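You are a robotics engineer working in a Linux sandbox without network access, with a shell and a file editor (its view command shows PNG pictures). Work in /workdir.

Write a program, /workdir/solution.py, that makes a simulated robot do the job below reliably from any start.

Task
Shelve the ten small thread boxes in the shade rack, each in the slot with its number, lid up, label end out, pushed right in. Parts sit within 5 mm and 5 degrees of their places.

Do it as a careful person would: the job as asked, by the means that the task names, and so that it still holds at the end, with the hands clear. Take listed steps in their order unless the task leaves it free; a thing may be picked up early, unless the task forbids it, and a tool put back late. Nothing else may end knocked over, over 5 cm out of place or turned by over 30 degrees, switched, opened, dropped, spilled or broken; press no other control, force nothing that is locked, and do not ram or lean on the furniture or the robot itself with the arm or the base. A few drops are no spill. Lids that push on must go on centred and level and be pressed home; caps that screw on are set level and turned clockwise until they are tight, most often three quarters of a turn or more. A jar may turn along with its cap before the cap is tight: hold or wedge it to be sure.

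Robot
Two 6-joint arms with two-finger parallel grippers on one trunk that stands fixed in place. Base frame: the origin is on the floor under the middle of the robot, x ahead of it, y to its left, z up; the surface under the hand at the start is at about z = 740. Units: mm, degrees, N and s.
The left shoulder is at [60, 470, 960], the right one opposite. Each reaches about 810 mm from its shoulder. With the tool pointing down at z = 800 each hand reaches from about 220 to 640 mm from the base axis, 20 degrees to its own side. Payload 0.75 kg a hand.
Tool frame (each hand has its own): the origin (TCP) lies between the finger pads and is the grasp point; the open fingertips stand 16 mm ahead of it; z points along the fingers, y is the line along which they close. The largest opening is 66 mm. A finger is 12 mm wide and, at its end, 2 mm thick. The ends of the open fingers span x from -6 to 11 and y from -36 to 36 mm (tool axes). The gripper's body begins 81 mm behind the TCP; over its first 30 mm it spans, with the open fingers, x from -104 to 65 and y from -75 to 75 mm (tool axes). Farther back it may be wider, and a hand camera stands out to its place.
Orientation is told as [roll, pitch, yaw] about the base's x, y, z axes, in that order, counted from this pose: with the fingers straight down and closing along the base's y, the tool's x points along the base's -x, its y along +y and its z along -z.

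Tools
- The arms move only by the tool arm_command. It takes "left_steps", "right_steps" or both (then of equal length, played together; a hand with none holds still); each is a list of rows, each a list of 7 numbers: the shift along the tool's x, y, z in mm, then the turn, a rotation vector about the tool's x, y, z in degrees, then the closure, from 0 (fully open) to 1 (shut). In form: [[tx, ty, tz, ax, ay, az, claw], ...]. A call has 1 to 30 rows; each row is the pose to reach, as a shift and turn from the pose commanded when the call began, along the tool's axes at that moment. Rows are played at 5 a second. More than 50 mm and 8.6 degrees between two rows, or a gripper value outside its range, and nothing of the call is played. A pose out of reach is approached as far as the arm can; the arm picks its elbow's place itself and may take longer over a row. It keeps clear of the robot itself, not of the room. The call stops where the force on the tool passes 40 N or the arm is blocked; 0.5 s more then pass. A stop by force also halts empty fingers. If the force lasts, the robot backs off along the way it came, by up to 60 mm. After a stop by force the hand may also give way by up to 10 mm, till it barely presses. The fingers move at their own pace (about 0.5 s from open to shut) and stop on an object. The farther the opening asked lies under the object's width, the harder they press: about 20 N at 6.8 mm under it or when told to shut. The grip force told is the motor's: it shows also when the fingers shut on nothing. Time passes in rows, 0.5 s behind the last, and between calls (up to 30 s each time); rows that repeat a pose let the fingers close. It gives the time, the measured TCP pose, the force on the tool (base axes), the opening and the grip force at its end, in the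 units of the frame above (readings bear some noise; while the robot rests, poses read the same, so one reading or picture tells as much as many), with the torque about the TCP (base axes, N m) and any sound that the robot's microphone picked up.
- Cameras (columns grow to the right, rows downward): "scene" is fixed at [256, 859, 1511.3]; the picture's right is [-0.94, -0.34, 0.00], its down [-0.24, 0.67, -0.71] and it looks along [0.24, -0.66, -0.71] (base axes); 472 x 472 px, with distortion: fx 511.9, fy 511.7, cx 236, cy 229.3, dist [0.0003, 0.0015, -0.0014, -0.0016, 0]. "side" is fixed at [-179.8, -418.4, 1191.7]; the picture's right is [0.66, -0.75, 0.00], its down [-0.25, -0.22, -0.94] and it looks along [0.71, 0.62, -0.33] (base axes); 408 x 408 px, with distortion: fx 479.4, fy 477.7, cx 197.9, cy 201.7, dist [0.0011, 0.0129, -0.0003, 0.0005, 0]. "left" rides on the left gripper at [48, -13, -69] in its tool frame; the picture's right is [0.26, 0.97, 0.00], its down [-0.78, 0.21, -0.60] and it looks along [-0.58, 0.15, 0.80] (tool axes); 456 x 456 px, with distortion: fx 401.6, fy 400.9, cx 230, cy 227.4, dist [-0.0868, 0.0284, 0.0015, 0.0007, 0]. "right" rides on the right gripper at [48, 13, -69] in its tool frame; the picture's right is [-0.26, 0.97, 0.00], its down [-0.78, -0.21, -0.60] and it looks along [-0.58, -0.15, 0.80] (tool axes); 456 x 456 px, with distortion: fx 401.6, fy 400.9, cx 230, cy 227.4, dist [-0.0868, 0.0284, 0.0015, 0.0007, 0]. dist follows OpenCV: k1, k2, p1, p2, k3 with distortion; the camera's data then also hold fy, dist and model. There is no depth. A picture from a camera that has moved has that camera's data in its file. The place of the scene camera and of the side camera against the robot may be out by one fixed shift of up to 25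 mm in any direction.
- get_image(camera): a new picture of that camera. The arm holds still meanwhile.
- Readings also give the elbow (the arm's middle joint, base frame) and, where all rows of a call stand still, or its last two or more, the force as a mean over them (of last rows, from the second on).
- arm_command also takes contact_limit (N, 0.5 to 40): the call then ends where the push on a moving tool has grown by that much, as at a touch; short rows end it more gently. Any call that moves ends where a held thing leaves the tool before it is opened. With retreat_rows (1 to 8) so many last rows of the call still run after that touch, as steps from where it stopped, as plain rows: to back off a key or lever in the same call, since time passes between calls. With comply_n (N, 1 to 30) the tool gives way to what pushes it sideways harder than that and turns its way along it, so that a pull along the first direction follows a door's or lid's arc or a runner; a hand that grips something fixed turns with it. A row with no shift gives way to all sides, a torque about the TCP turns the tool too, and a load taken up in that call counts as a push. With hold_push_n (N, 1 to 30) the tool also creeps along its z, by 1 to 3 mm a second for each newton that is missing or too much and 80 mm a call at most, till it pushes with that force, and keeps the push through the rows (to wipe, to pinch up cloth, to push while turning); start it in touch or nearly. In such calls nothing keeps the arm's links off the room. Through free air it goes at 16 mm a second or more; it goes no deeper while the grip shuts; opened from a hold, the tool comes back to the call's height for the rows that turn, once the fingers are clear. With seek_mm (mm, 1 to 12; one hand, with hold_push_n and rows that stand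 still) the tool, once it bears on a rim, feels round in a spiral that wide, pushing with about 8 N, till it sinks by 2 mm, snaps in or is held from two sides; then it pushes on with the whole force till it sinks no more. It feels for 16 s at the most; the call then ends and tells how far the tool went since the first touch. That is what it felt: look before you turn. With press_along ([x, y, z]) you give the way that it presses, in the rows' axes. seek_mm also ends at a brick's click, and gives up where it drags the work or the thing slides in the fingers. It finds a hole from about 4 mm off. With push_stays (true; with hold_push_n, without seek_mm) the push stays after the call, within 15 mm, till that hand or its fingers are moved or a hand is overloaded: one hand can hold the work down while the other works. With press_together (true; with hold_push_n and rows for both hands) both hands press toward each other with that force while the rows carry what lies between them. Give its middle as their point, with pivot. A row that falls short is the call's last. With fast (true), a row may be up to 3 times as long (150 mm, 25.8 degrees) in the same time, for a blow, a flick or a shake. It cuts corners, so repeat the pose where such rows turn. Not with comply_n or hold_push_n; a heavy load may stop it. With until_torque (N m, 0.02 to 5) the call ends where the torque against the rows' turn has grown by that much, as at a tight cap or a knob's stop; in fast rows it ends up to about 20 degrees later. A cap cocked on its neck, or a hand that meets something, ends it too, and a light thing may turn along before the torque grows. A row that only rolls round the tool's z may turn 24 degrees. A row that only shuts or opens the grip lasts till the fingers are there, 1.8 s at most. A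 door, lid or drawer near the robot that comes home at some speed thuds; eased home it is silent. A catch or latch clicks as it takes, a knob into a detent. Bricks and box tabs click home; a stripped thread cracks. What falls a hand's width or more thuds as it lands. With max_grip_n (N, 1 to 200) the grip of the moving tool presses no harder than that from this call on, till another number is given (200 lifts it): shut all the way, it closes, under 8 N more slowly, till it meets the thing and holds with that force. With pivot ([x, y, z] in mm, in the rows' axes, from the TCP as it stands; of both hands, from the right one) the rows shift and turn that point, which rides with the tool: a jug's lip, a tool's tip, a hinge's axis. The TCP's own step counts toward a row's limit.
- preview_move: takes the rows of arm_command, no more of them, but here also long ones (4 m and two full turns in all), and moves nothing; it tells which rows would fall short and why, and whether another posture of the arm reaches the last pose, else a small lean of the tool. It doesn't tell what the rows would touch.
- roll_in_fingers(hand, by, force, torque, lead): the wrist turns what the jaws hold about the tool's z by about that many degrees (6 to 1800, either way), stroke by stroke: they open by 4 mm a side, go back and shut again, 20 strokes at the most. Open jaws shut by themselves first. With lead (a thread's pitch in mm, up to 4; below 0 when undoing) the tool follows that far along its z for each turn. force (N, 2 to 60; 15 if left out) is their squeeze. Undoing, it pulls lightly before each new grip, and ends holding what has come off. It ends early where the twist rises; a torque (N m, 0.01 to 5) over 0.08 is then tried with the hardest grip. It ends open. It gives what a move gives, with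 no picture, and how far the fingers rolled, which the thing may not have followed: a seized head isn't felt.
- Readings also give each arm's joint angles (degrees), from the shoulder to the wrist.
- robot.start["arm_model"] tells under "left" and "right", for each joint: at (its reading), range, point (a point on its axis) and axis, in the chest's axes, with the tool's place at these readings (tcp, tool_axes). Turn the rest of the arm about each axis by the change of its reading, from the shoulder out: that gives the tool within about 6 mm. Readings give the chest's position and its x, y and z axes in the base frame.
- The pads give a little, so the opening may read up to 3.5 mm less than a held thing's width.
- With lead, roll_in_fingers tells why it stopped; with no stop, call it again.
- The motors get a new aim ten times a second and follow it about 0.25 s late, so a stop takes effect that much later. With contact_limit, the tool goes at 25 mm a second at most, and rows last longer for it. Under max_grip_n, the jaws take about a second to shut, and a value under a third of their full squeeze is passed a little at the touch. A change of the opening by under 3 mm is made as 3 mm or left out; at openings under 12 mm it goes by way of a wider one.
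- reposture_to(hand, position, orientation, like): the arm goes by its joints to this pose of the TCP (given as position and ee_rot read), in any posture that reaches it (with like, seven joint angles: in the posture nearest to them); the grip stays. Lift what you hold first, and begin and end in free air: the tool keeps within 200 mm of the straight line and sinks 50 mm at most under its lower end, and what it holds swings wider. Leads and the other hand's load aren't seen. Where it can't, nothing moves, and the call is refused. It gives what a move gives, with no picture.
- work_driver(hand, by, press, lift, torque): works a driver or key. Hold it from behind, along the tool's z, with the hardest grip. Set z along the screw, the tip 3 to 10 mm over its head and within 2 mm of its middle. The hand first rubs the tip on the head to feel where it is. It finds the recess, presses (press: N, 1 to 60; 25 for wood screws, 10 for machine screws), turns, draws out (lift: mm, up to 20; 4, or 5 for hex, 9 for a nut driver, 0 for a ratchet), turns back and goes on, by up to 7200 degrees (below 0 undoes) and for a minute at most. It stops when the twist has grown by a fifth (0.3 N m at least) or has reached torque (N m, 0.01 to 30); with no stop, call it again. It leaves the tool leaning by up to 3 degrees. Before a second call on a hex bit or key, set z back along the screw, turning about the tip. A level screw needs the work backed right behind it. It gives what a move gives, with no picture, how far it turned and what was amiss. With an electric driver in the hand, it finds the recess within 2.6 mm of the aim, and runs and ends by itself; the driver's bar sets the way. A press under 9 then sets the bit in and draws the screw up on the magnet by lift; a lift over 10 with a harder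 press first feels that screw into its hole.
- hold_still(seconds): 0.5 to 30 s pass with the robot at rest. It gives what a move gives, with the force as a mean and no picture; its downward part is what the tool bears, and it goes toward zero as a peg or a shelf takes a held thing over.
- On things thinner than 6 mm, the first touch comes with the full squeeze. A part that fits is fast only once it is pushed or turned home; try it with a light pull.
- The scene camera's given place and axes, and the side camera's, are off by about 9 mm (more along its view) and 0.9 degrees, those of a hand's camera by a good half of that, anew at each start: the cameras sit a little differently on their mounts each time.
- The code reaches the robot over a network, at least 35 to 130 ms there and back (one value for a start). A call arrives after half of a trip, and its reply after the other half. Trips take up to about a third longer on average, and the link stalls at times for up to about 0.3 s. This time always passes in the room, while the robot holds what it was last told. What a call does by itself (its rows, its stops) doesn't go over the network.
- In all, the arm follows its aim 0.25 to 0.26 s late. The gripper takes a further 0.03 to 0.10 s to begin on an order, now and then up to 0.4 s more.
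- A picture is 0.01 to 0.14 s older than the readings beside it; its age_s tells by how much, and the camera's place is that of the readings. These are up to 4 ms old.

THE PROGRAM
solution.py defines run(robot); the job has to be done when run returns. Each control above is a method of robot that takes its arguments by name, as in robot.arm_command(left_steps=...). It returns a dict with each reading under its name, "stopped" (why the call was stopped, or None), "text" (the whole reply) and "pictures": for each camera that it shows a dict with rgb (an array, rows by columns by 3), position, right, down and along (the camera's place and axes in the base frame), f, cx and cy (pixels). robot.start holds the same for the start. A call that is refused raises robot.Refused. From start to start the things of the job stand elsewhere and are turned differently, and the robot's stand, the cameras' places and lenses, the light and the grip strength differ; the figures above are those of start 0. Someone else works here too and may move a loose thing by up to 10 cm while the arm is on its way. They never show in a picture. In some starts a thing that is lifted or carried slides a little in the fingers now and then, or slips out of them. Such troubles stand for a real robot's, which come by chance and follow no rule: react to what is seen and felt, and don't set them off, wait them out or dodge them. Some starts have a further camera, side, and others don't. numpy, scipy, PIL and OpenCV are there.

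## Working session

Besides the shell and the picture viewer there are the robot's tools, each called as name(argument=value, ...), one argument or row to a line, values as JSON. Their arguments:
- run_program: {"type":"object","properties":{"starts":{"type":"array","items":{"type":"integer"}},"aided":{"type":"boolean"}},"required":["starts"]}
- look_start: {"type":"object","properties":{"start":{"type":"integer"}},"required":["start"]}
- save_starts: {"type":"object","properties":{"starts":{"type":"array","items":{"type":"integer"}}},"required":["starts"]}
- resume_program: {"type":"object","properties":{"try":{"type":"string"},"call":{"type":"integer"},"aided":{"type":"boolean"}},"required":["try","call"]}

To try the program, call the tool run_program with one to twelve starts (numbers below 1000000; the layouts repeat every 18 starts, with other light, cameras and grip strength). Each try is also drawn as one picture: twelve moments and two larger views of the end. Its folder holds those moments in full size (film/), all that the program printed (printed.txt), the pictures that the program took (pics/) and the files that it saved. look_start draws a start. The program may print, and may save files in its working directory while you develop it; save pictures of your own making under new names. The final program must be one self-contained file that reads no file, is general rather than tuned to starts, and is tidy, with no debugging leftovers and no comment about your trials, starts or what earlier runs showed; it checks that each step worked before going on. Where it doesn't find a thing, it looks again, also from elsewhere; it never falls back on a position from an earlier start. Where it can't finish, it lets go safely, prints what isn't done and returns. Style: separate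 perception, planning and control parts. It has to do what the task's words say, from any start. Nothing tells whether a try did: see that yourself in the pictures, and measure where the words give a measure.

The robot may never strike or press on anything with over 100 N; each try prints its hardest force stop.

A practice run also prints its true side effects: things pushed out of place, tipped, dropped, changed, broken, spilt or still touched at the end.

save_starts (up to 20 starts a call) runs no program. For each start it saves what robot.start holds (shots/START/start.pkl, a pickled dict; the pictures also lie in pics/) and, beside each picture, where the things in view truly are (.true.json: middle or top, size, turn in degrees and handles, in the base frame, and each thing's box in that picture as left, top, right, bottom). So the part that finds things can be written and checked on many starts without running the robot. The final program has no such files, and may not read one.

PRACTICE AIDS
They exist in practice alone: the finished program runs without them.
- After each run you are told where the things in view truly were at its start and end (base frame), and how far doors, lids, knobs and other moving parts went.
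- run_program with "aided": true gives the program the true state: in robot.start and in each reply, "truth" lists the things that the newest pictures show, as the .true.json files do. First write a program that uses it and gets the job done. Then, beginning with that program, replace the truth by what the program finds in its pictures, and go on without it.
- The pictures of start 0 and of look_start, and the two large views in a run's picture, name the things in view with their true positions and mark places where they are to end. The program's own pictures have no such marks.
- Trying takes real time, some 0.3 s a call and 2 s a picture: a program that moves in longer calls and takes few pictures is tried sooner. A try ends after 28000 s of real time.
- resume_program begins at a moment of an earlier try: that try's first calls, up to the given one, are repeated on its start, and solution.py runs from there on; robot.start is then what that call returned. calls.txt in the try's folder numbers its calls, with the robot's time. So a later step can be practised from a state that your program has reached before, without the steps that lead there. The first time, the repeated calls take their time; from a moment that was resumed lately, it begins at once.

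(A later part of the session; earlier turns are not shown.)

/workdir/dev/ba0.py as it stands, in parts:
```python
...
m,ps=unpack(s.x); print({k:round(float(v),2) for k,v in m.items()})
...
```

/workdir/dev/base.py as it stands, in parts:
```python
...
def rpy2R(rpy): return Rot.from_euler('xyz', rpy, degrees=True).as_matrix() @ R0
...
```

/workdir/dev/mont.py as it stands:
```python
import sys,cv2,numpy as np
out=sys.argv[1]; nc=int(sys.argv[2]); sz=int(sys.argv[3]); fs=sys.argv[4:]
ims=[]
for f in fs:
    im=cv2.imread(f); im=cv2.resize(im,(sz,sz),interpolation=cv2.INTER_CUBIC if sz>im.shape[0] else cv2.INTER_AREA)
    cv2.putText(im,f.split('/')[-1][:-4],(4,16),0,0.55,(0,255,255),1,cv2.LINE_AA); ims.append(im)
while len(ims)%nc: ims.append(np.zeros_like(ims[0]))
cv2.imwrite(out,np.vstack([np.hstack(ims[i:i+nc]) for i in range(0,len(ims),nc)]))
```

run_program(
  starts=[0],
  aided=true,
)

```text
start 0: the program ran to its end; ended at 96 s after 100 calls; force stops 0; side effects: none; picture: runs/004_start0/film.png
truly, at the start (base frame, mm): small thread box middle [346.0, -81.0, 767.0], turned -97.0 degrees; small thread box middle [395.0, 539.0, 767.0], turned -89.0 degrees; small thread box middle [550.0, -15.0, 767.0], turned -91.0 degrees; small thread box middle [371.0, 300.0, 767.0], turned -155.0 degrees; small thread box middle [370.0, 69.0, 767.0], turned 14.0 degrees; small thread box middle [550.0, 395.0, 767.0], turned 89.0 degrees; small thread box middle [569.0, -120.0, 767.0], turned -131.0 degrees; small thread box middle [390.0, 457.0, 767.0], turned -90.0 degrees; small thread box middle [395.0, -159.0, 767.0], turned 91.0 degrees; small thread box middle [519.0, 514.0, 767.0], turned -160.0 degrees; shade rack middle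 [584.0, 190.0, 821.0], turned -90.0 degrees; shade rack board middle [585.0, 190.0, 743.0], turned -90.0 degrees
truly, at the end (base frame, mm): small thread box middle [346.0, -81.0, 767.0], turned -97.0 degrees; small thread box middle [395.0, 539.0, 767.0], turned -89.0 degrees; small thread box middle [550.0, -15.0, 767.0], turned -91.0 degrees; small thread box middle [371.0, 300.0, 767.0], turned -155.0 degrees; small thread box middle [370.0, 69.0, 767.0], turned 14.0 degrees; small thread box middle [550.0, 395.0, 767.0], turned 89.0 degrees; small thread box middle [569.0, -120.0, 767.0], turned -131.0 degrees; small thread box middle [390.0, 457.0, 767.0], turned -90.0 degrees; small thread box middle [395.0, -159.0, 767.0], turned 91.0 degrees; small thread box middle [519.0, 514.0, 767.0], turned -160.0 degrees; shade rack middle [584.0, 190.0, 821.0], turned -90.0 degrees; leaflet middle [784.0, 190.0, 879.0], turned -90.0 degrees; shade rack board middle [585.0, 190.0, 743.0], turned -90.0 degrees; order label middle [565.0, 675.0, 815.0], turned -90.0 degrees; label feeder middle [591.0, 675.0, 777.0], turned -90.0 degrees; purple banded cone middle [443.0, 627.0, 787.0], turned -150.0 degrees
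-0.1  -1.26 -0.57 -0.57] lag [-0.28 -1.87 -0.74  0.06 -0.27 -0.27] [1.2, -1.3, -6.0] [0.01, 0.3, 0.07]
-1.4 q [-0.61  0.51 -0.52 -1.26 -0.51 -0.77] lag [-0.09 -1.91 -0.46 -0.14 -0.47 -0.21] [1.3, -1.4, -6.1] [-0.01, -0.03, 0.03]
left cmd [380. 400. 880.] [-0.  0.  0.] err [ 6.5  5.2 -0.2] [ 0.7 -1.  -0.9] F [-2.2, -0.6, -1.8] w 65.9 0.1 q [11.8, 5.0, 0.0, 120.4, -1.1, 53.7, 11.4] t 93.1 stopped in row 1 (left hand): the force on the tool changed by as much as was asked; the commanded pose now lies on the row's line, as far along as the tool got []
time_s: 93.1
left_position: [386.5, 405.2, 879.8]
left_ee_rot: [0.7, -1.0, -0.9]
left_ft_force: [-2.2, -0.6, -1.8]
left_moment: [0.0, -0.25, -0.03]
left_gripper_width: 65.9
left_grasp_force: 0.1
left_joint angles: [11.8, 5.0, 0.0, 120.4, -1.1, 53.7, 11.4]
left_elbow: [144.0, 453.0, 1254.2]
right_position: [299.9, -300.7, 1051.4]
right_ee_rot: [0.7, 0.0, 0.1]
right_ft_force: [-0.3, -0.2, 0.0]
right_moment: [0.01, -0.03, 0.0]
right_gripper_width: 65.9
right_grasp_force: 0.0
right_joint angles: [34.8, -12.6, 0.0, 105.4, 0.6, 86.8, 34.6]
right_elbow: [54.1, -474.0, 1266.1]
left joints allow a turn about the tool's z of: [180.0, -160.0]
chest position: [-0.1, -0.1, 959.9]
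chest axes: [[1.0, 0.0, 0.0], [0.0, 1.0, 0.0], [0.0, 0.0, 1.0]]
stopped in row 1 (left hand): the force on the tool changed by as much as was asked; the commanded pose now lies on the row's line, as far along as the tool got
left cmd [ 700.  400. 1000.] [-0.  0. -0.] err [-75.3  -3.1 -22. ] [ 0.8 -1.5 -0.9] F [-14.5, 1.3, -1.9] w 65.9 0.0 q [7.7, 54.6, 0.0, 17.5, -1.0, 106.5, 6.4] t 95.8 None []
time_s: 95.8
left_position: [624.7, 396.9, 978.0]
left_ee_rot: [0.8, -1.5, -0.9]
left_ft_force: [-14.5, 1.3, -1.9]
left_moment: [0.05, -0.24, 0.03]
left_gripper_width: 65.9
left_grasp_force: 0.0
left_joint angles: [7.7, 54.6, 0.0, 17.5, -1.0, 106.5, 6.4]
left_elbow: [335.9, 432.8, 1085.0]
left hand out of reach, approached as far as the arm can: row 10 (row 10: the arm is stretched; short by 30.0 mm and 0.0 degrees)
right_position: [299.9, -300.7, 1051.4]
right_ee_rot: [0.7, 0.0, 0.1]
right_ft_force: [-0.5, -0.8, -0.2]
right_moment: [0.01, -0.03, 0.01]
right_gripper_width: 65.9
right_grasp_force: 0.0
right_joint angles: [34.8, -12.6, 0.0, 105.4, 0.6, 86.8, 34.6]
right_elbow: [54.1, -474.0, 1266.1]
left joints allow a turn about the tool's z of: [180.0, -160.0]
chest position: [-0.1, -0.1, 959.9]
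chest axes: [[1.0, 0.0, 0.0], [0.0, 1.0, 0.0], [0.0, 0.0, 1.0]]
```

```bash
cd /workdir; grep -v "^right_\|^chest" runs/004_start0/printed.txt | head -112 | cut -c1-700 | sed 's/  */ /g'; ls runs/004_start0/pics/*.png
```

```text
{'stopped': None, 'text': 'every row is in reach', 'every row is in reach': '', 'truth': [{'name': 'small thread box', 'centre': [346.0, -81.0, 767.0], 'size': [50.0, 120.0, 42.0], 'yaw': -97.0, 'tilt': 0, 'foot_top_z': [746.0, 788.0]}, {'name': 'small thread box', 'centre': [395.0, 539.0, 767.0], 'size': [50.0, 120.0, 42.0], 'yaw': -89.0, 'tilt': 0, 'foot_top_z': [746.0, 788.0]}, {'name': 'small thread box', 'centre': [550.0, -15.0, 767.0], 'size': [50.0, 120.0, 42.0], 'yaw': -91.0, 'tilt': 0, 'foot_top_z': [746.0, 788.0]}, {'name': 'small thread box', 'centre': [371.0, 300.0, 767.0], 'size': [50.0, 120.0, 42.0], 'yaw': -155.0, 'tilt': 0, 'foot_top_z': [746.0, 788.0]}, {'name': 'small threa
{'stopped': None, 'text': 'left hand would fall short: row 1 (row 1: the arm is stretched; short by 384.0 mm and 0.0 degrees; no clear posture reaches the last pose from here)', 'left hand would fall short': 'row 1 (row 1: the arm is stretched; short by 384.0 mm and 0.0 degrees; no clear posture reaches the last pose from here)', 'truth': [{'name': 'small thread box', 'centre': [346.0, -81.0, 767.0], 'size': [50.0, 120.0, 42.0], 'yaw': -97.0, 'tilt': 0, 'foot_top_z': [746.0, 788.0]}, {'name': 'small thread box', 'centre': [395.0, 539.0, 767.0], 'size': [50.0, 120.0, 42.0], 'yaw': -89.0, 'tilt': 0, 'foot_top_z': [746.0, 788.0]}, {'name': 'small thread box', 'centre': [550.0, -15.0, 767.0], 's
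right cmd [ 330. -150. 1000.] [ 0. -54. 90.] err [0.6 0.5 7.7] [ 0.5 -1.1 0.1] F [1.1, 2.0, 4.5] w 65.9 0.1 q [30.5, -2.6, 0.0, 120.2, 65.2, 50.1, -99.6] t 4.2 None []
left cmd [330. 130. 960.] [0. 0. 0.] err [-0.8 -2.6 -7.1] [ 1.1 0.9 -0.1] F [8.9, -11.9, 1.2] w 65.9 0.0 q [51.9, 18.1, 0.0, 86.2, 0.0, 77.1, 51.7] t 5.6 None []
left cmd [330. 130. 960.] [ 0. 0. -45.] err [ 0.2 -0.9 -8.8] [0.6 0.6 0.1] F [8.4, -12.0, 1.0] w 65.9 0.1 q [51.5, 17.8, 0.0, 87.0, 0.1, 76.2, 6.6] t 7.8 None []
left cmd [330. 130. 960.] [ 0. 0. -90.] err [ 0. 0.3 -8.6] [0.9 0.7 0.4] F [7.7, -9.8, 0.1] w 65.9 0.0 q [51.5, 17.7, 0.0, 87.1, 0.0, 76.4, -38.1] t 10.0 None []
left cmd [330. 130. 960.] [ 0. 0. 45.] err [ 0.1 -0.2 -7.3] [0.7 0.6 0. ] F [6.9, -6.5, -0.6] w 65.9 0.0 q [51.5, 17.6, 0.0, 87.0, 0.0, 76.3, 96.5] t 15.2 None []
left cmd [330. 130. 960.] [ 0. 0. 90.] err [ 0.3 -0.3 -7.1] [ 0.7 0.5 -0.6] F [5.8, -5.9, -0.8] w 65.9 0.0 q [51.5, 17.5, 0.0, 87.1, 0.0, 76.2, 140.9] t 17.4 None []
left cmd [330. 130. 960.] [0. 0. 0.] err [ 0.5 -0.2 -6.7] [0.7 0.4 0.3] F [3.3, -3.6, -1.9] w 0.0 15.6 q [51.5, 17.4, 0.0, 87.1, 0.0, 76.3, 51.8] t 21.5 None []
left cmd [330. 130. 960.] [0. 0. 0.] err [ 0.4 -0.3 -6.4] [ 0.6 0.5 -0.1] F [1.1, -2.1, -3.0] w 32.9 0.0 q [51.5, 17.4, 0.0, 87.1, 0.0, 76.3, 51.3] t 23.2 None []
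left cmd [330. 130. 960.] [0. 0. 0.] err [ 0.3 -0.5 -6.2] [ 0.5 0.5 -0.1] F [1.3, -2.9, -0.8] w 58.8 0.0 q [51.5, 17.4, 0.0, 87.1, 0.1, 76.3, 51.3] t 24.8 None []
left cmd [330. 130. 960.] [0. 0. 0.] err [-0.1 -0.4 -5.6] [ 0.4 0.5 -0.1] F [2.0, -2.9, -1.0] w 65.9 0.0 q [51.5, 17.4, 0.0, 87.0, 0.2, 76.3, 51.3] t 26.3 None []
right cmd [ 300. -300. 1050.] [-0. 0. -0.] err [-2.2 -0.6 0.7] [ 0.9 -0.1 0.4] F [-6.6, -4.1, -6.1] w 65.9 0.1 q [34.9, -13.0, 0.0, 106.0, 0.8, 86.5, 34.4] t 30.3 None []
time_s: 31.7
left_position: [426.5, 190.9, 882.7]
left_ee_rot: [1.8, -28.1, -0.9]
left_ft_force: [8.2, -9.9, -2.2]
left_moment: [0.15, 0.15, 0.15]
left_gripper_width: 65.9
left_grasp_force: 0.1
left_joint angles: [46.2, 17.4, 0.0, 107.1, -32.7, 41.2, 68.0]
left_elbow: [160.8, 364.0, 1228.9]
left cmd [430. 190. 900.] [ 0. -30. 0.] err [ -3.1 1.4 -17.3] [ 1.6 1.9 -0. ] F [7.8, -9.4, -2.8] w 65.9 0.0 q [46.1, 17.3, 0.0, 107.1, -32.8, 41.1, 68.0] t 32.5 None []
q0 [ 46.02 15.16 107.29 -33.38 40.76 68.39]
-2 q [-0.67 0.28 -0.53 -1.81 -1.2 -1.08] lag [-0.33 -2.28 -0.87 -0.19 -0.2 -0.32] [-1.0, -0.4, -5.9] [0.11, 0.18, 0.23]
-3 q [-1.35 -0.72 -1.39 -2.39 -1.72 -2.38] lag [-0.15 -2.28 -0.71 -0.61 -0.38 0.28] [0.6, -1.1, -6.0] [0.1, 0.15, 0.18]
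-3.2 q [-1.39 -0.74 -1.78 -3. -1.81 -2.02] lag [-0.21 -2.46 -0.46 -0.2 -0.43 -0.22] [-0.2, -1.7, -6.3] [-0.13, -0.05, -0.04]
-3.4 q [-1.49 -1.07 -1.83 -3.34 -2.1 -2.31] lag [-0.21 -2.33 -0.55 -0.06 -0.28 -0.07] [2.6, -4.1, -4.3] [0.14, 0.12, 0.17]
-3 q [-1.45 -1.11 -1.72 -3.08 -2.37 -1.87] lag [-0.05 -1.89 -0.38 0.08 0.27 -0.23] [6.5, -8.3, -0.9] [0.22, 0.09, 0.06]
-2.5 q [-1.27 -1.02 -1.9 -2.22 -1.48 -1.75] lag [ 0.02 -1.48 0.15 -0.28 -0.27 -0. ] [3.4, -1.2, -2.1] [-0.15, -0.12, -0.12]
-2 q [-1.05 -1.06 -1.77 -1.89 -1.14 -1.7 ] lag [ 0.05 -0.94 0.37 -0.11 -0.26 0.3 ] [3.8, -3.5, 0.7] [-0.1, -0.13, -0.19]
-1.5 q [-0.82 -1.1 -1.37 -1.46 -0.94 -1.44] lag [ 0.07 -0.4 0.32 -0.04 -0.11 0.39] [0.7, -0.6, 2.9] [-0.12, -0.14, -0.19]
-1.2 q [-0.76 -0.98 -1.07 -1.17 -0.9 -1.04] lag [ 0.16 -0.22 0.23 -0.03 0.06 0.2 ] [1.1, -0.9, 3.0] [-0.11, -0.12, -0.16]
-1 q [-0.69 -0.94 -0.55 -1.18 -0.9 -0.59] lag [ 0.19 -0.06 -0.15 0.18 0.2 -0.11] [0.8, -0.6, 4.3] [0.03, 0.0, 0.02]
-0.8 q [-0.52 -0.67 -0.5 -0.59 -0.85 -0.6 ] lag [ 0.12 -0.13 -0.06 -0.21 0.29 0.04] [0.9, -1.1, 3.5] [0.04, -0.06, -0.03]
-0.6 q [-0.47 -0.45 -0.49 -0.53 -0.58 -0.61] lag [ 0.17 -0.15 0.07 -0.07 0.16 0.19] [1.2, 1.0, 3.0] [-0.2, -0.1, -0.13]
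-0.4 q [-0.4 -0.27 -0.17 -0.6 -0.62 -0.23] lag [ 0.2 -0.13 -0.11 0.2 0.34 -0.05] [2.3, -0.5, 4.2] [0.07, 0.08, 0.11]
0 q [-0.14 0.24 -0.15 -0.33 -0.16 0.25] lag [ 0.14 -0.24 0.15 0.33 0.16 -0.25] [1.5, 0.1, 4.5] [-0.14, -0.14, -0.17]
1 q [0.27 1.38 0.54 1.06 0.66 0.37] lag [ 0.23 -0.38 0.16 -0.06 0.04 0.33] [-1.9, 2.8, 2.0] [-0.09, -0.15, -0.15]
1.2 q [0.25 1.51 0.74 1.17 0.71 0.64] lag [ 0.35 -0.31 0.1 0.03 0.13 0.2 ] [1.5, -1.2, 5.3] [0.15, 0.13, 0.12]
1.4 q [0.52 1.63 1.05 1.03 0.71 1.31] lag [ 0.18 -0.23 -0.07 0.37 0.27 -0.33] [1.4, 0.5, 4.1] [0.01, 0.02, -0.02]
1.4 q [0.48 1.65 1.08 1.18 0.64 1.08] lag [ 0.22 -0.25 -0.1 0.22 0.34 -0.1 ] [-0.8, 2.2, 3.0] [-0.1, -0.06, -0.12]
1.4 q [0.52 1.66 1.07 1.12 0.76 1.17] lag [ 0.18 -0.26 -0.09 0.28 0.22 -0.19] [-0.6, 2.0, 4.0] [-0.08, -0.08, -0.1]
1 q [0.49 1.64 1.1 1.23 0.77 0.7 ] lag [ 0.01 -0.64 -0.4 -0.23 -0.07 -0. ] [-6.5, 7.2, -0.8] [-0.19, -0.15, -0.06]
0 q [0.08 1.64 0.61 0.55 0.28 0.07] lag [-0.08 -1.64 -0.61 -0.55 -0.28 -0.07] [-2.7, 1.9, -3.0] [0.08, 0.16, 0.18]
-1 q [-0.46 1.2 -0.01 -0.35 -0.36 -0.92] lag [-0.04 -2.2 -0.69 -0.65 -0.34 0.22] [0.4, -0.7, -6.3] [0.07, 0.08, 0.1]
-1.2 q [-0.49 0.96 -0.12 -1.03 -0.76 -0.89] lag [-0.11 -2.16 -0.72 -0.17 -0.08 0.05] [2.1, -2.1, -5.3] [0.12, 0.12, 0.16]
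-1.4 q [-0.6 0.73 -0.22 -0.84 -0.73 -1.16] lag [-0.1 -2.13 -0.76 -0.56 -0.25 0.18] [1.5, -2.8, -5.1] [0.23, 0.13, 0.16]
left cmd [500. 60. 940.] [ 0. -30. -0.] err [-2. 5.4 -8.7] [0.6 0.6 0.1] F [-10.8, 13.9, -2.1] w 65.9 0.1 q [50.1, 38.8, 0.0, 61.1, -25.4, 63.2, 58.2] t 52.3 None []
q0 [ 50.31 39.18 58.84 -25.28 64.1 57.84]
-2 q [-0.7 0.14 -0.91 -1.68 -0.81 -1.01] lag [-0.3 -2.14 -0.49 -0.32 -0.59 -0.39] [-4.7, 4.2, -3.8] [0.11, 0.17, 0.14]
-3 q [-1.37 0.01 -1.35 -2.47 -1.62 -1.85] lag [-0.13 -3.01 -0.75 -0.53 -0.48 -0.25] [1.4, -1.2, -5.8] [0.08, 0.22, 0.15]
-3.2 q [-1.39 -0.61 -1.52 -3.05 -2.4 -2.25] lag [-0.21 -2.59 -0.72 -0.15 0.16 0.01] [12.0, -14.5, -0.2] [0.12, 0.22, 0.08]
-3.4 q [-1.6 -0.65 -1.95 -3.02 -2.06 -2.63] lag [-0.1 -2.75 -0.43 -0.38 -0.32 0.25] [-1.2, 1.8, -6.2] [-0.11, -0.18, -0.1]
-3 q [-1.57 -0.68 -1.96 -2.95 -1.91 -2.17] lag [ 0.07 -2.32 -0.14 -0.05 -0.19 0.07] [11.2, -11.8, 1.3] [0.07, 0.11, 0.09]
-2.5 q [-1.53 -0.62 -1.72 -2.46 -1.84 -1.98] lag [ 0.28 -1.88 -0.03 -0.04 0.09 0.23] [8.2, -8.2, 1.7] [0.14, -0.01, 0.01]
-2 q [-1.13 -0.64 -0.92 -2.11 -1.64 -1.41] lag [ 0.13 -1.36 -0.48 0.11 0.24 0.01] [1.8, -2.1, 1.3] [0.02, -0.07, -0.02]
-1.5 q [-0.96 -0.68 -0.72 -1.32 -1.28 -1.05] lag [ 0.21 -0.82 -0.33 -0.18 0.23 -0. ] [0.1, 1.9, 1.1] [-0.08, -0.17, -0.12]
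-1.2 q [-0.74 -0.68 -0.56 -1.21 -1.07 -0.85] lag [ 0.14 -0.52 -0.28 0.01 0.23 0.01] [3.0, -3.2, 2.2] [0.03, -0.11, -0.05]
-1 q [-0.6 -0.63 -0.38 -1.09 -0.98 -0.69] lag [ 0.1 -0.37 -0.32 0.09 0.28 -0.01] [2.3, -2.2, 3.5] [0.11, -0.03, 0.0]
-0.8 q [-0.51 -0.6 -0.09 -0.87 -0.74 -0.67] lag [ 0.11 -0.2 -0.47 0.07 0.18 0.11] [-3.7, 3.9, 1.8] [-0.08, -0.19, -0.15]
-0.6 q [-0.36 -0.42 -0.08 -0.86 -0.62 -0.39] lag [ 0.06 -0.18 -0.34 0.26 0.2 -0.03] [2.4, -2.1, 5.0] [0.22, 0.01, 0.02]
-0.4 q [-0.36 -0.12 0.33 -0.21 -0.32 -0.4 ] lag [ 0.16 -0.28 -0.61 -0.19 0.04 0.12] [-8.3, 11.2, -0.8] [-0.11, -0.17, -0.1]
0 q [-0.1 0.36 0.08 -0.11 -0.17 0.04] lag [ 0.1 -0.36 -0.08 0.11 0.17 -0.04] [2.2, -1.9, 5.0] [0.21, 0.03, 0.07]
1 q [0.47 1.41 0.66 0.95 0.5 0.67] lag [ 0.03 -0.41 0.04 0.05 0.2 0.03] [1.7, -2.1, 3.6] [-0.09, -0.19, -0.13]
1.2 q [0.57 1.59 1.11 1.52 0.65 0.82] lag [ 0.03 -0.39 -0.27 -0.32 0.19 0.02] [-4.5, 5.1, 1.0] [-0.12, -0.19, -0.05]
1.4 q [0.62 1.67 1.12 1.5 0.95 0.9 ] lag [ 0.08 -0.27 -0.14 -0.1 0.03 0.08] [-0.1, 1.8, 2.1] [-0.13, -0.18, -0.11]
1.4 q [0.61 1.7 1.11 1.6 0.97 0.85] lag [ 0.09 -0.3 -0.13 -0.2 0.01 0.13] [-0.3, 0.6, 2.5] [-0.12, -0.17, -0.13]
1.4 q [0.63 1.75 1.15 1.54 0.94 0.84] lag [ 0.07 -0.35 -0.17 -0.14 0.04 0.14] [-1.6, 2.6, 2.5] [-0.11, -0.17, -0.11]
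1 q [0.61 1.8 1.08 1.21 1.07 0.87] lag [-0.11 -0.8 -0.38 -0.21 -0.37 -0.17] [-1.9, 2.3, 1.1] [0.11, 0.17, 0.06]
0 q [0.27 1.69 0.65 0.5 0.42 0.27] lag [-0.27 -1.69 -0.65 -0.5 -0.42 -0.27] [-5.7, 6.1, -3.1] [0.04, 0.14, 0.09]
-1 q [-0.32 1.76 0.3 -0.63 -0.49 -0.25] lag [-0.18 -2.76 -1. -0.37 -0.21 -0.45] [0.6, -0.6, -5.0] [0.1, 0.2, 0.13]
-1.2 q [-0.35 1.65 0.04 -0.82 -0.75 -0.76] lag [-0.25 -2.85 -0.88 -0.38 -0.09 -0.08] [0.1, -0.4, -6.3] [-0.09, 0.02, 0.04]
-1.4 q [-0.46 1.65 -0.49 -1.14 -0.76 -0.81] lag [-0.24 -3.05 -0.49 -0.26 -0.22 -0.17] [-0.1, 0.4, -6.8] [-0.25, -0.07, -0.04]
left cmd [380. 400. 880.] [0. 0. 0.] err [ -3.2 -0.7 -11.3] [ 0.6 1.3 -0.1] F [10.8, -2.9, -4.4] w 65.9 0.1 q [12.8, 6.3, 0.0, 121.3, -0.3, 53.8, 12.8] t 74.0 None []
q0 [ 12.33 4.63 120.93 0.02 54.49 12.28]
-2 q [-0.83 -0.21 -0.23 -1.91 -1.31 -1.19] lag [-0.17 -1.79 -1.17 -0.09 -0.09 -0.21] [0.1, -1.0, -7.0] [-0.02, 0.24, 0.1]
-3 q [-1.3 -1.32 -0.95 -2.82 -2.21 -1.69] lag [-0.2 -1.68 -1.15 -0.18 0.11 -0.41] [-0.1, -0.9, -6.3] [-0.05, 0.07, 0.08]
-3.2 q [-1.44 -1.35 -1.51 -2.96 -2.01 -2.17] lag [-0.16 -1.85 -0.73 -0.24 -0.23 -0.07] [1.3, 0.2, -7.4] [-0.12, -0.07, 0.0]
-3.4 q [-1.6 -1.44 -1.7 -3.13 -2.12 -2.32] lag [-0.1 -1.96 -0.68 -0.27 -0.26 -0.06] [0.4, -1.0, -7.1] [0.02, -0.1, -0.03]
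-3 q [-1.63 -1.47 -1.78 -3.12 -2.01 -2.35] lag [ 0.13 -1.53 -0.32 0.12 -0.09 0.25] [3.9, -0.3, -4.8] [0.04, -0.17, -0.05]
-2.5 q [-1.46 -1.45 -1.66 -2.63 -1.91 -2.09] lag [ 0.21 -1.05 -0.09 0.13 0.16 0.34] [6.7, -1.2, 0.0] [0.06, 0.08, -0.06]
-2 q [-1.13 -1.5 -1.35 -1.97 -1.64 -1.67] lag [ 0.13 -0.5 -0.05 -0.03 0.24 0.27] [2.9, -0.7, 1.8] [0.05, -0.1, -0.1]
-1.5 q [-0.86 -1.4 -1.15 -1.45 -1.1 -1.32] lag [ 0.11 -0.1 0.1 -0.05 0.05 0.27] [1.0, 0.3, 4.3] [-0.01, -0.23, -0.08]
-1.2 q [-0.58 -1.37 -0.82 -1.29 -1.07 -0.73] lag [-0.02 0.17 -0.02 0.09 0.23 -0.11] [1.7, 0.6, 3.8] [0.04, -0.06, -0.08]
-1 q [-0.57 -1.01 -0.72 -1.04 -0.96 -0.66] lag [ 0.07 0.01 0.02 0.04 0.26 -0.04] [1.2, -0.5, 2.7] [0.03, -0.16, -0.01]
-0.8 q [-0.57 -0.92 -0.48 -0.82 -0.91 -0.69] lag [ 0.17 0.12 -0.08 0.02 0.35 0.13] [1.6, -0.2, 4.0] [0.06, -0.03, -0.02]
-0.6 q [-0.36 -0.53 -0.32 -0.66 -0.77 -0.47] lag [ 0.06 -0.07 -0.1 0.06 0.35 0.05] [-1.1, 0.9, 3.2] [-0.1, -0.26, 0.03]
-0.4 q [-0.25 -0.5 -0.14 -0.57 -0.59 -0.32] lag [ 0.05 0.1 -0.14 0.17 0.31 0.04] [1.8, 0.3, 4.1] [0.05, -0.09, -0.07]
0 q [-0.16 -0.11 0.14 0.04 -0.35 -0.09] lag [ 0.16 0.11 -0.14 -0.04 0.35 0.09] [0.5, 0.4, 4.1] [0.06, -0.15, -0.07]
1 q [0.25 0.9 0.64 0.95 0.44 0.4 ] lag [0.25 0.1 0.06 0.05 0.26 0.3 ] [1.1, 0.4, 2.7] [-0.03, -0.25, -0.01]
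1.2 q [0.35 1.03 0.81 1.22 0.6 0.54] lag [ 0.25 0.17 0.03 -0.02 0.24 0.3 ] [-0.5, 1.0, 3.1] [-0.04, -0.28, 0.01]
1.4 q [0.52 1.44 0.79 1.22 1.03 0.71] lag [ 0.18 -0.04 0.19 0.18 -0.05 0.27] [-0.1, 0.7, 3.6] [0.05, -0.1, -0.03]
1.4 q [0.55 1.44 0.84 1.22 0.98 0.73] lag [ 0.15 -0.04 0.14 0.18 -0. 0.25] [0.1, -0.1, 5.5] [0.01, -0.1, -0.05]
1.4 q [0.56 1.42 0.89 1.22 0.95 0.74] lag [ 0.14 -0.02 0.09 0.18 0.03 0.24] [-0.1, -0.6, 3.7] [0.06, -0.05, -0.03]
1 q [0.56 1.43 0.89 1.17 0.74 0.77] lag [-0.06 -0.43 -0.19 -0.17 -0.04 -0.07] [2.3, -0.8, 2.4] [0.02, 0.25, -0.02]
0 q [0.21 1.41 0.76 0.28 0.23 0.03] lag [-0.21 -1.41 -0.76 -0.28 -0.23 -0.03] [-1.4, -1.0, -5.3] [-0.02, 0.22, 0.06]
-1 q [-0.16 0.94 -0.03 -0.99 -0.32 -0.08] lag [-0.34 -1.94 -0.67 -0.01 -0.38 -0.62] [-0.6, -0.5, -6.1] [-0.01, 0.28, 0.05]
-1.2 q [-0.32 0.67 -0.1 -1.26 -0.57 -0.57] lag [-0.28 -1.87 -0.74 0.06 -0.27 -0.27] [1.2, -1.3, -6.0] [0.01, 0.3, 0.07]
-1.4 q [-0.61 0.51 -0.52 -1.26 -0.51 -0.77] lag [-0.09 -1.91 -0.46 -0.14 -0.47 -0.21] [1.3, -1.4, -6.1] [-0.01, -0.03, 0.03]
left cmd [380. 400. 880.] [-0. 0. 0.] err [ 6.5 5.2 -0.2] [ 0.7 -1. -0.9] F [-2.2, -0.6, -1.8] w 65.9 0.1 q [11.8, 5.0, 0.0, 120.4, -1.1, 53.7, 11.4] t 93.1 stopped in row 1 (left hand): the force on the tool changed by as much as was asked; the commanded pose now lies on the row's line, as far along as the tool got []
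time_s: 93.1
left_position: [386.5, 405.2, 879.8]
left_ee_rot: [0.7, -1.0, -0.9]
left_ft_force: [-2.2, -0.6, -1.8]
left_moment: [0.0, -0.25, -0.03]
left_gripper_width: 65.9
left_grasp_force: 0.1
left_joint angles: [11.8, 5.0, 0.0, 120.4, -1.1, 53.7, 11.4]
left_elbow: [144.0, 453.0, 1254.2]
left joints allow a turn about the tool's z of: [180.0, -160.0]
stopped in row 1 (left hand): the force on the tool changed by as much as was asked; the commanded pose now lies on the row's line, as far along as the tool got
runs/004_start0/pics/000_left.png
runs/004_start0/pics/000_right.png
runs/004_start0/pics/000_scene.png
runs/004_start0/pics/000_side.png
runs/004_start0/pics/006_right.png
runs/004_start0/pics/008_right.png
runs/004_start0/pics/010_right.png
runs/004_start0/pics/013_right.png
runs/004_start0/pics/015_right.png
runs/004_start0/pics/018_right.png
runs/004_start0/pics/019_left.png
runs/004_start0/pics/021_left.png
runs/004_start0/pics/023_left.png
```

```bash
cd /workdir; P=runs/004_start0/pics; python3 dev/mont.py v/a.png 3 500 $P/0{06,08,10,13,15,18}_right.png $P/0{19,21,23}_left.png
```

```text
(no output)
```

View /workdir/v/a.png

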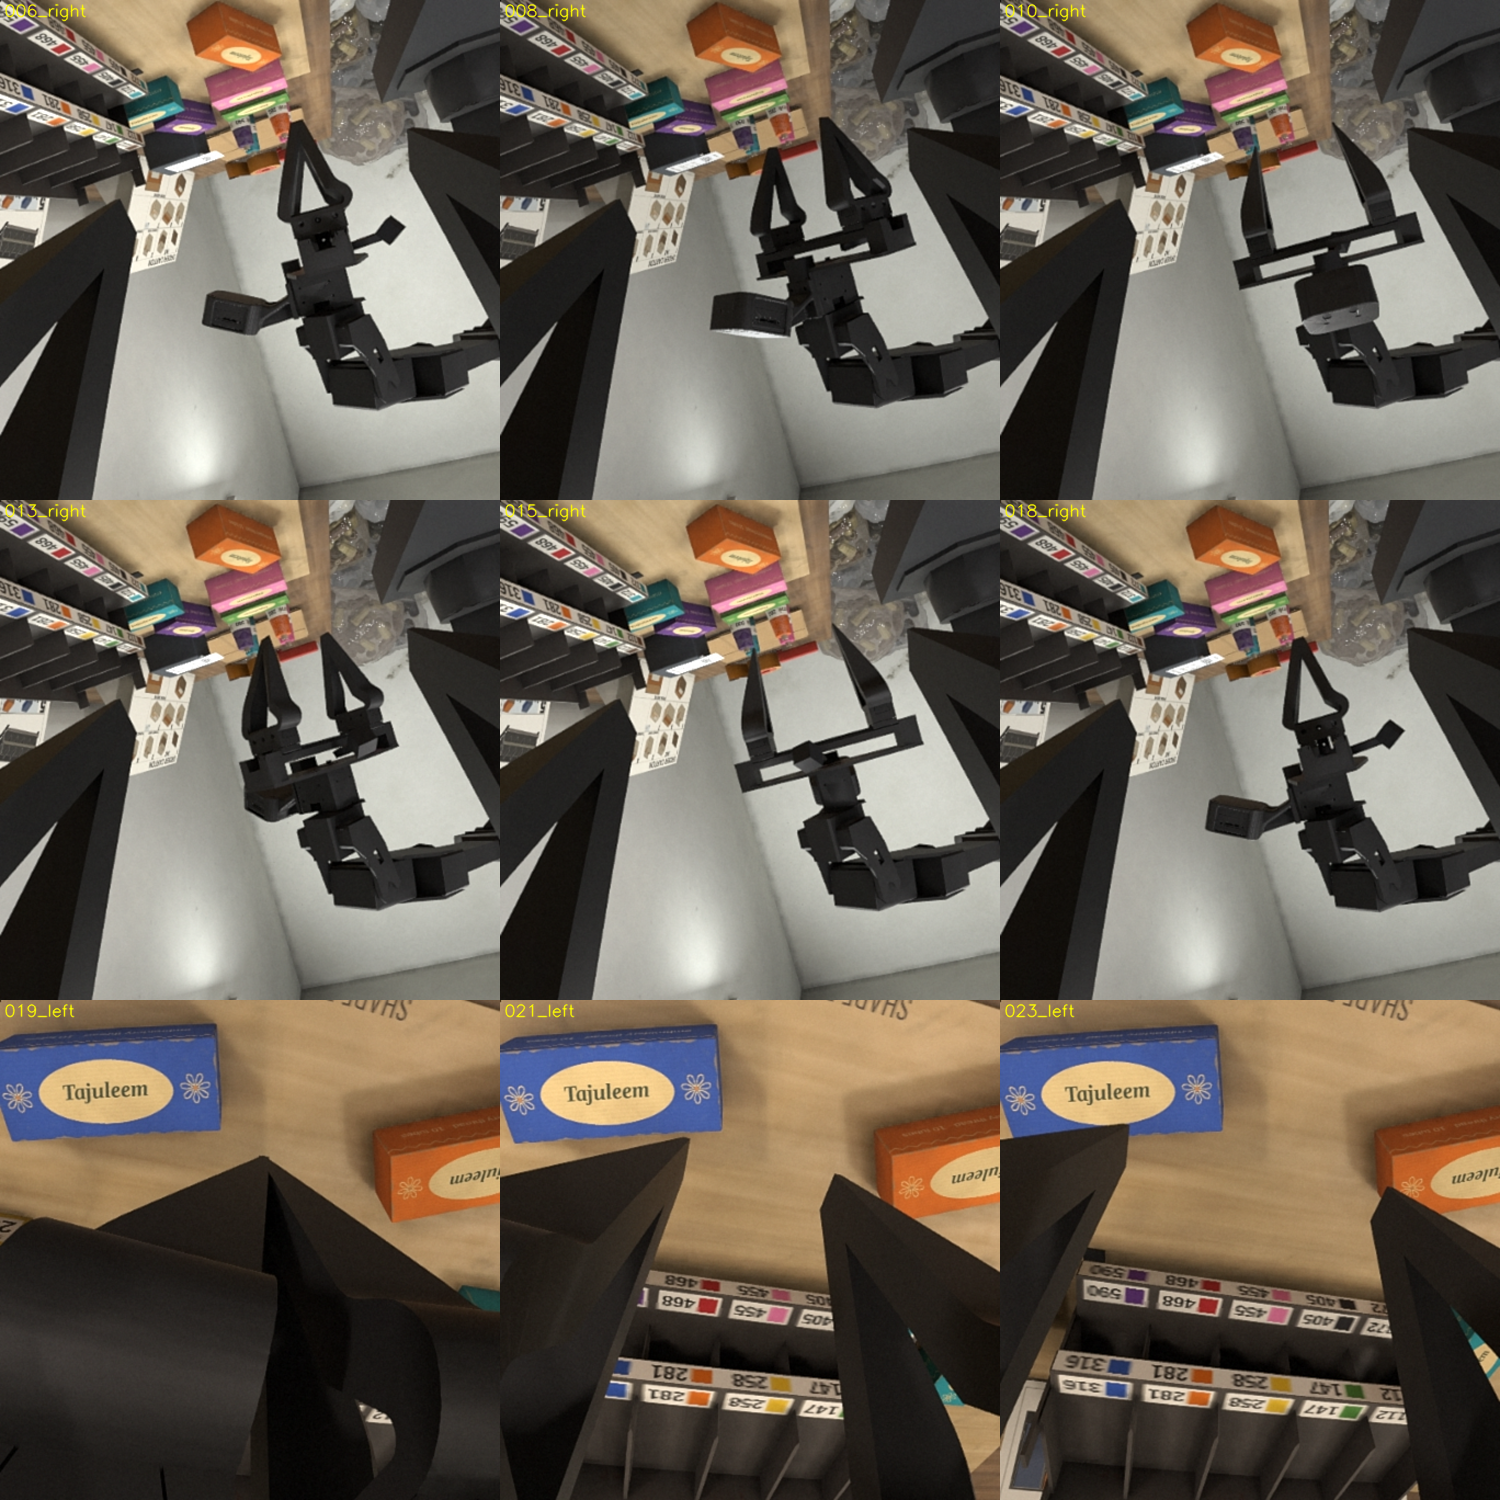

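```bash
cd /workdir; cat > dev/grip_shape.py <<'E'
import pickle,numpy as np,cv2,sys
sys.path.insert(0,'dev')
from base import *
LOG=pickle.load(open('runs/004_start0/log.pkl','rb'))
def proj(j,X):
    R=np.array([j['right'],j['down'],j['along']]).T
    c=(X-j['position'])@R; x=c[...,0]/c[...,2]; y=c[...,1]/c[...,2]; k1,k2,p1,p2,k3=j['dist']; r2=x*x+y*y; f=1+k1*r2+k2*r2*r2
    return np.stack([j['f']*(x*f+2*p1*x*y+p2*(r2+2*x*x))+j['cx'], j['fy']*(y*f+p1*(r2+2*y*y)+2*p2*x*y)+j['cy']],-1)
pics=[]
for e in LOG:
    if e['kind']=='move': last=e['reply']
    if e['kind']=='pic' and e['cam']=='right': pics.append((e['reply']['pictures']['right'],last))
out=[]
for k,ax in [(5,0),(4,1)]:
    j,r=pics[k]; p=np.array(r['left_position']); R=rpy2R(r['left_ee_rot'])
    s=3; a,z=np.meshgrid(np.arange(-130*s,110*s)/s,np.arange(-250*s,40*s)/s)
    X=p+a[...,None]*R[:,ax]+z[...,None]*R[:,2]
    uv=proj(j,X).astype(np.float32)
    im=cv2.remap((255*(j['rgb'][...,::-1]/255.)**.55).astype(np.uint8),uv[...,0],uv[...,1],cv2.INTER_CUBIC)
    for v in range(-120,110,20):
        cv2.line(im,((v+130)*s,0),((v+130)*s,2000),(0,200,255) if v else (0,0,255),1); cv2.putText(im,str(v),((v+130)*s+2,12),0,.4,(0,0,255))
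    for v in range(-240,40,20):
        cv2.line(im,(0,(v+250)*s),(2000,(v+250)*s),(0,200,255) if v else (0,0,255),1); cv2.putText(im,str(v),(2,(v+250)*s-2),0,.4,(0,0,255))
    out.append(im)
cv2.imwrite('v/a.png',np.hstack(out))
E
python3 dev/grip_shape.py
```

```text
(no output)
```

View /workdir/v/a.png

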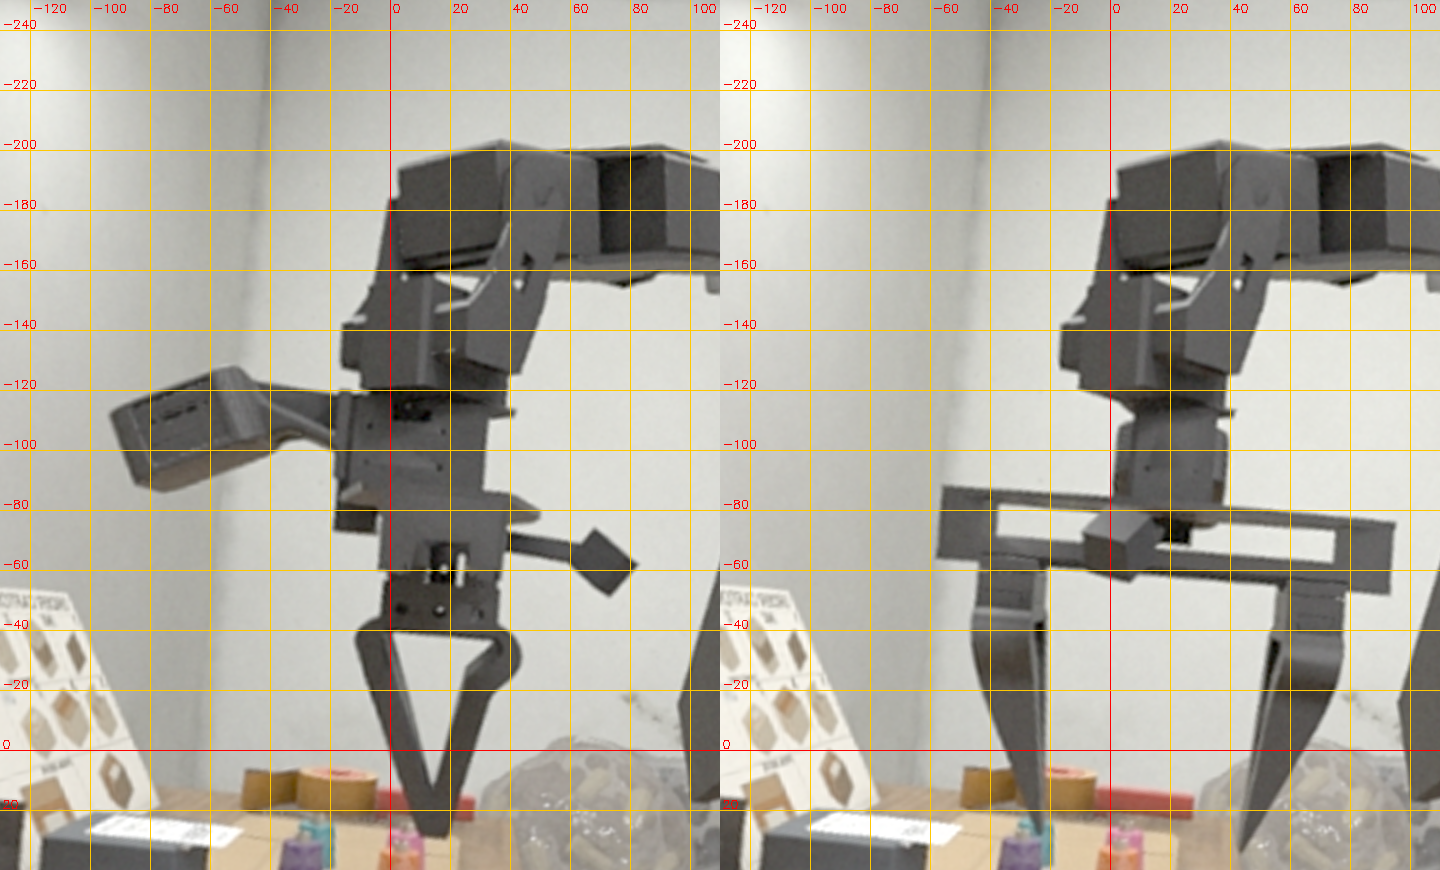

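```bash
cd /workdir; cat >> dev/ba0.py <<'E'
def rect(n,o,a,b,ra,rb,s=5):
    A,B=np.meshgrid(np.arange(ra[0]*s,ra[1]*s)/s,np.arange(rb[0]*s,rb[1]*s)/s)
    X=np.array(o)+A[...,None]*np.array(a)+B[...,None]*np.array(b)
    uv=proj(C[n],*ps[n],X.reshape(-1,3)).reshape(*A.shape,2).astype(np.float32)
    im=cv2.remap(cv2.imread(P+n+'_left.png'),uv[...,0],uv[...,1],cv2.INTER_CUBIC); im=(255*(im/255.)**.6).astype(np.uint8)
    for v in range(ra[0],ra[1],10):
        cv2.line(im,((v-ra[0])*s,0),((v-ra[0])*s,12),(0,0,255),1); cv2.putText(im,str(v),((v-ra[0])*s+2,22),0,.4,(0,0,255))
    for v in range(rb[0],rb[1],10):
        cv2.line(im,(0,(v-rb[0])*s),(12,(v-rb[0])*s),(0,0,255),1); cv2.putText(im,str(v),(12,(v-rb[0])*s+4),0,.4,(0,0,255))
    return im
ims=[rect('010',[m['x0'],0,m['z0']],[0,-1,0],[-1,0,0],(-150,100),(-30,10)),rect('010',[m['x1'],0,m['z1']],[0,-1,0],[-1,0,0],(-150,100),(-30,10)),
 rect('016',[m['x0'],0,m['z0']],[0,-1,0],[0,0,-1],(-150,100),(-10,30)),rect('016',[m['x1'],0,m['z1']],[0,-1,0],[0,0,-1],(-150,100),(-10,30)),rect('028',[-34,205,42],[1,0,0],[0,-1,0],(-120,130),(-40,40))]
cv2.imwrite('v/a.png',np.vstack(ims))
E
python3 dev/ba0.py >/dev/null
```

```text
(no output)
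```

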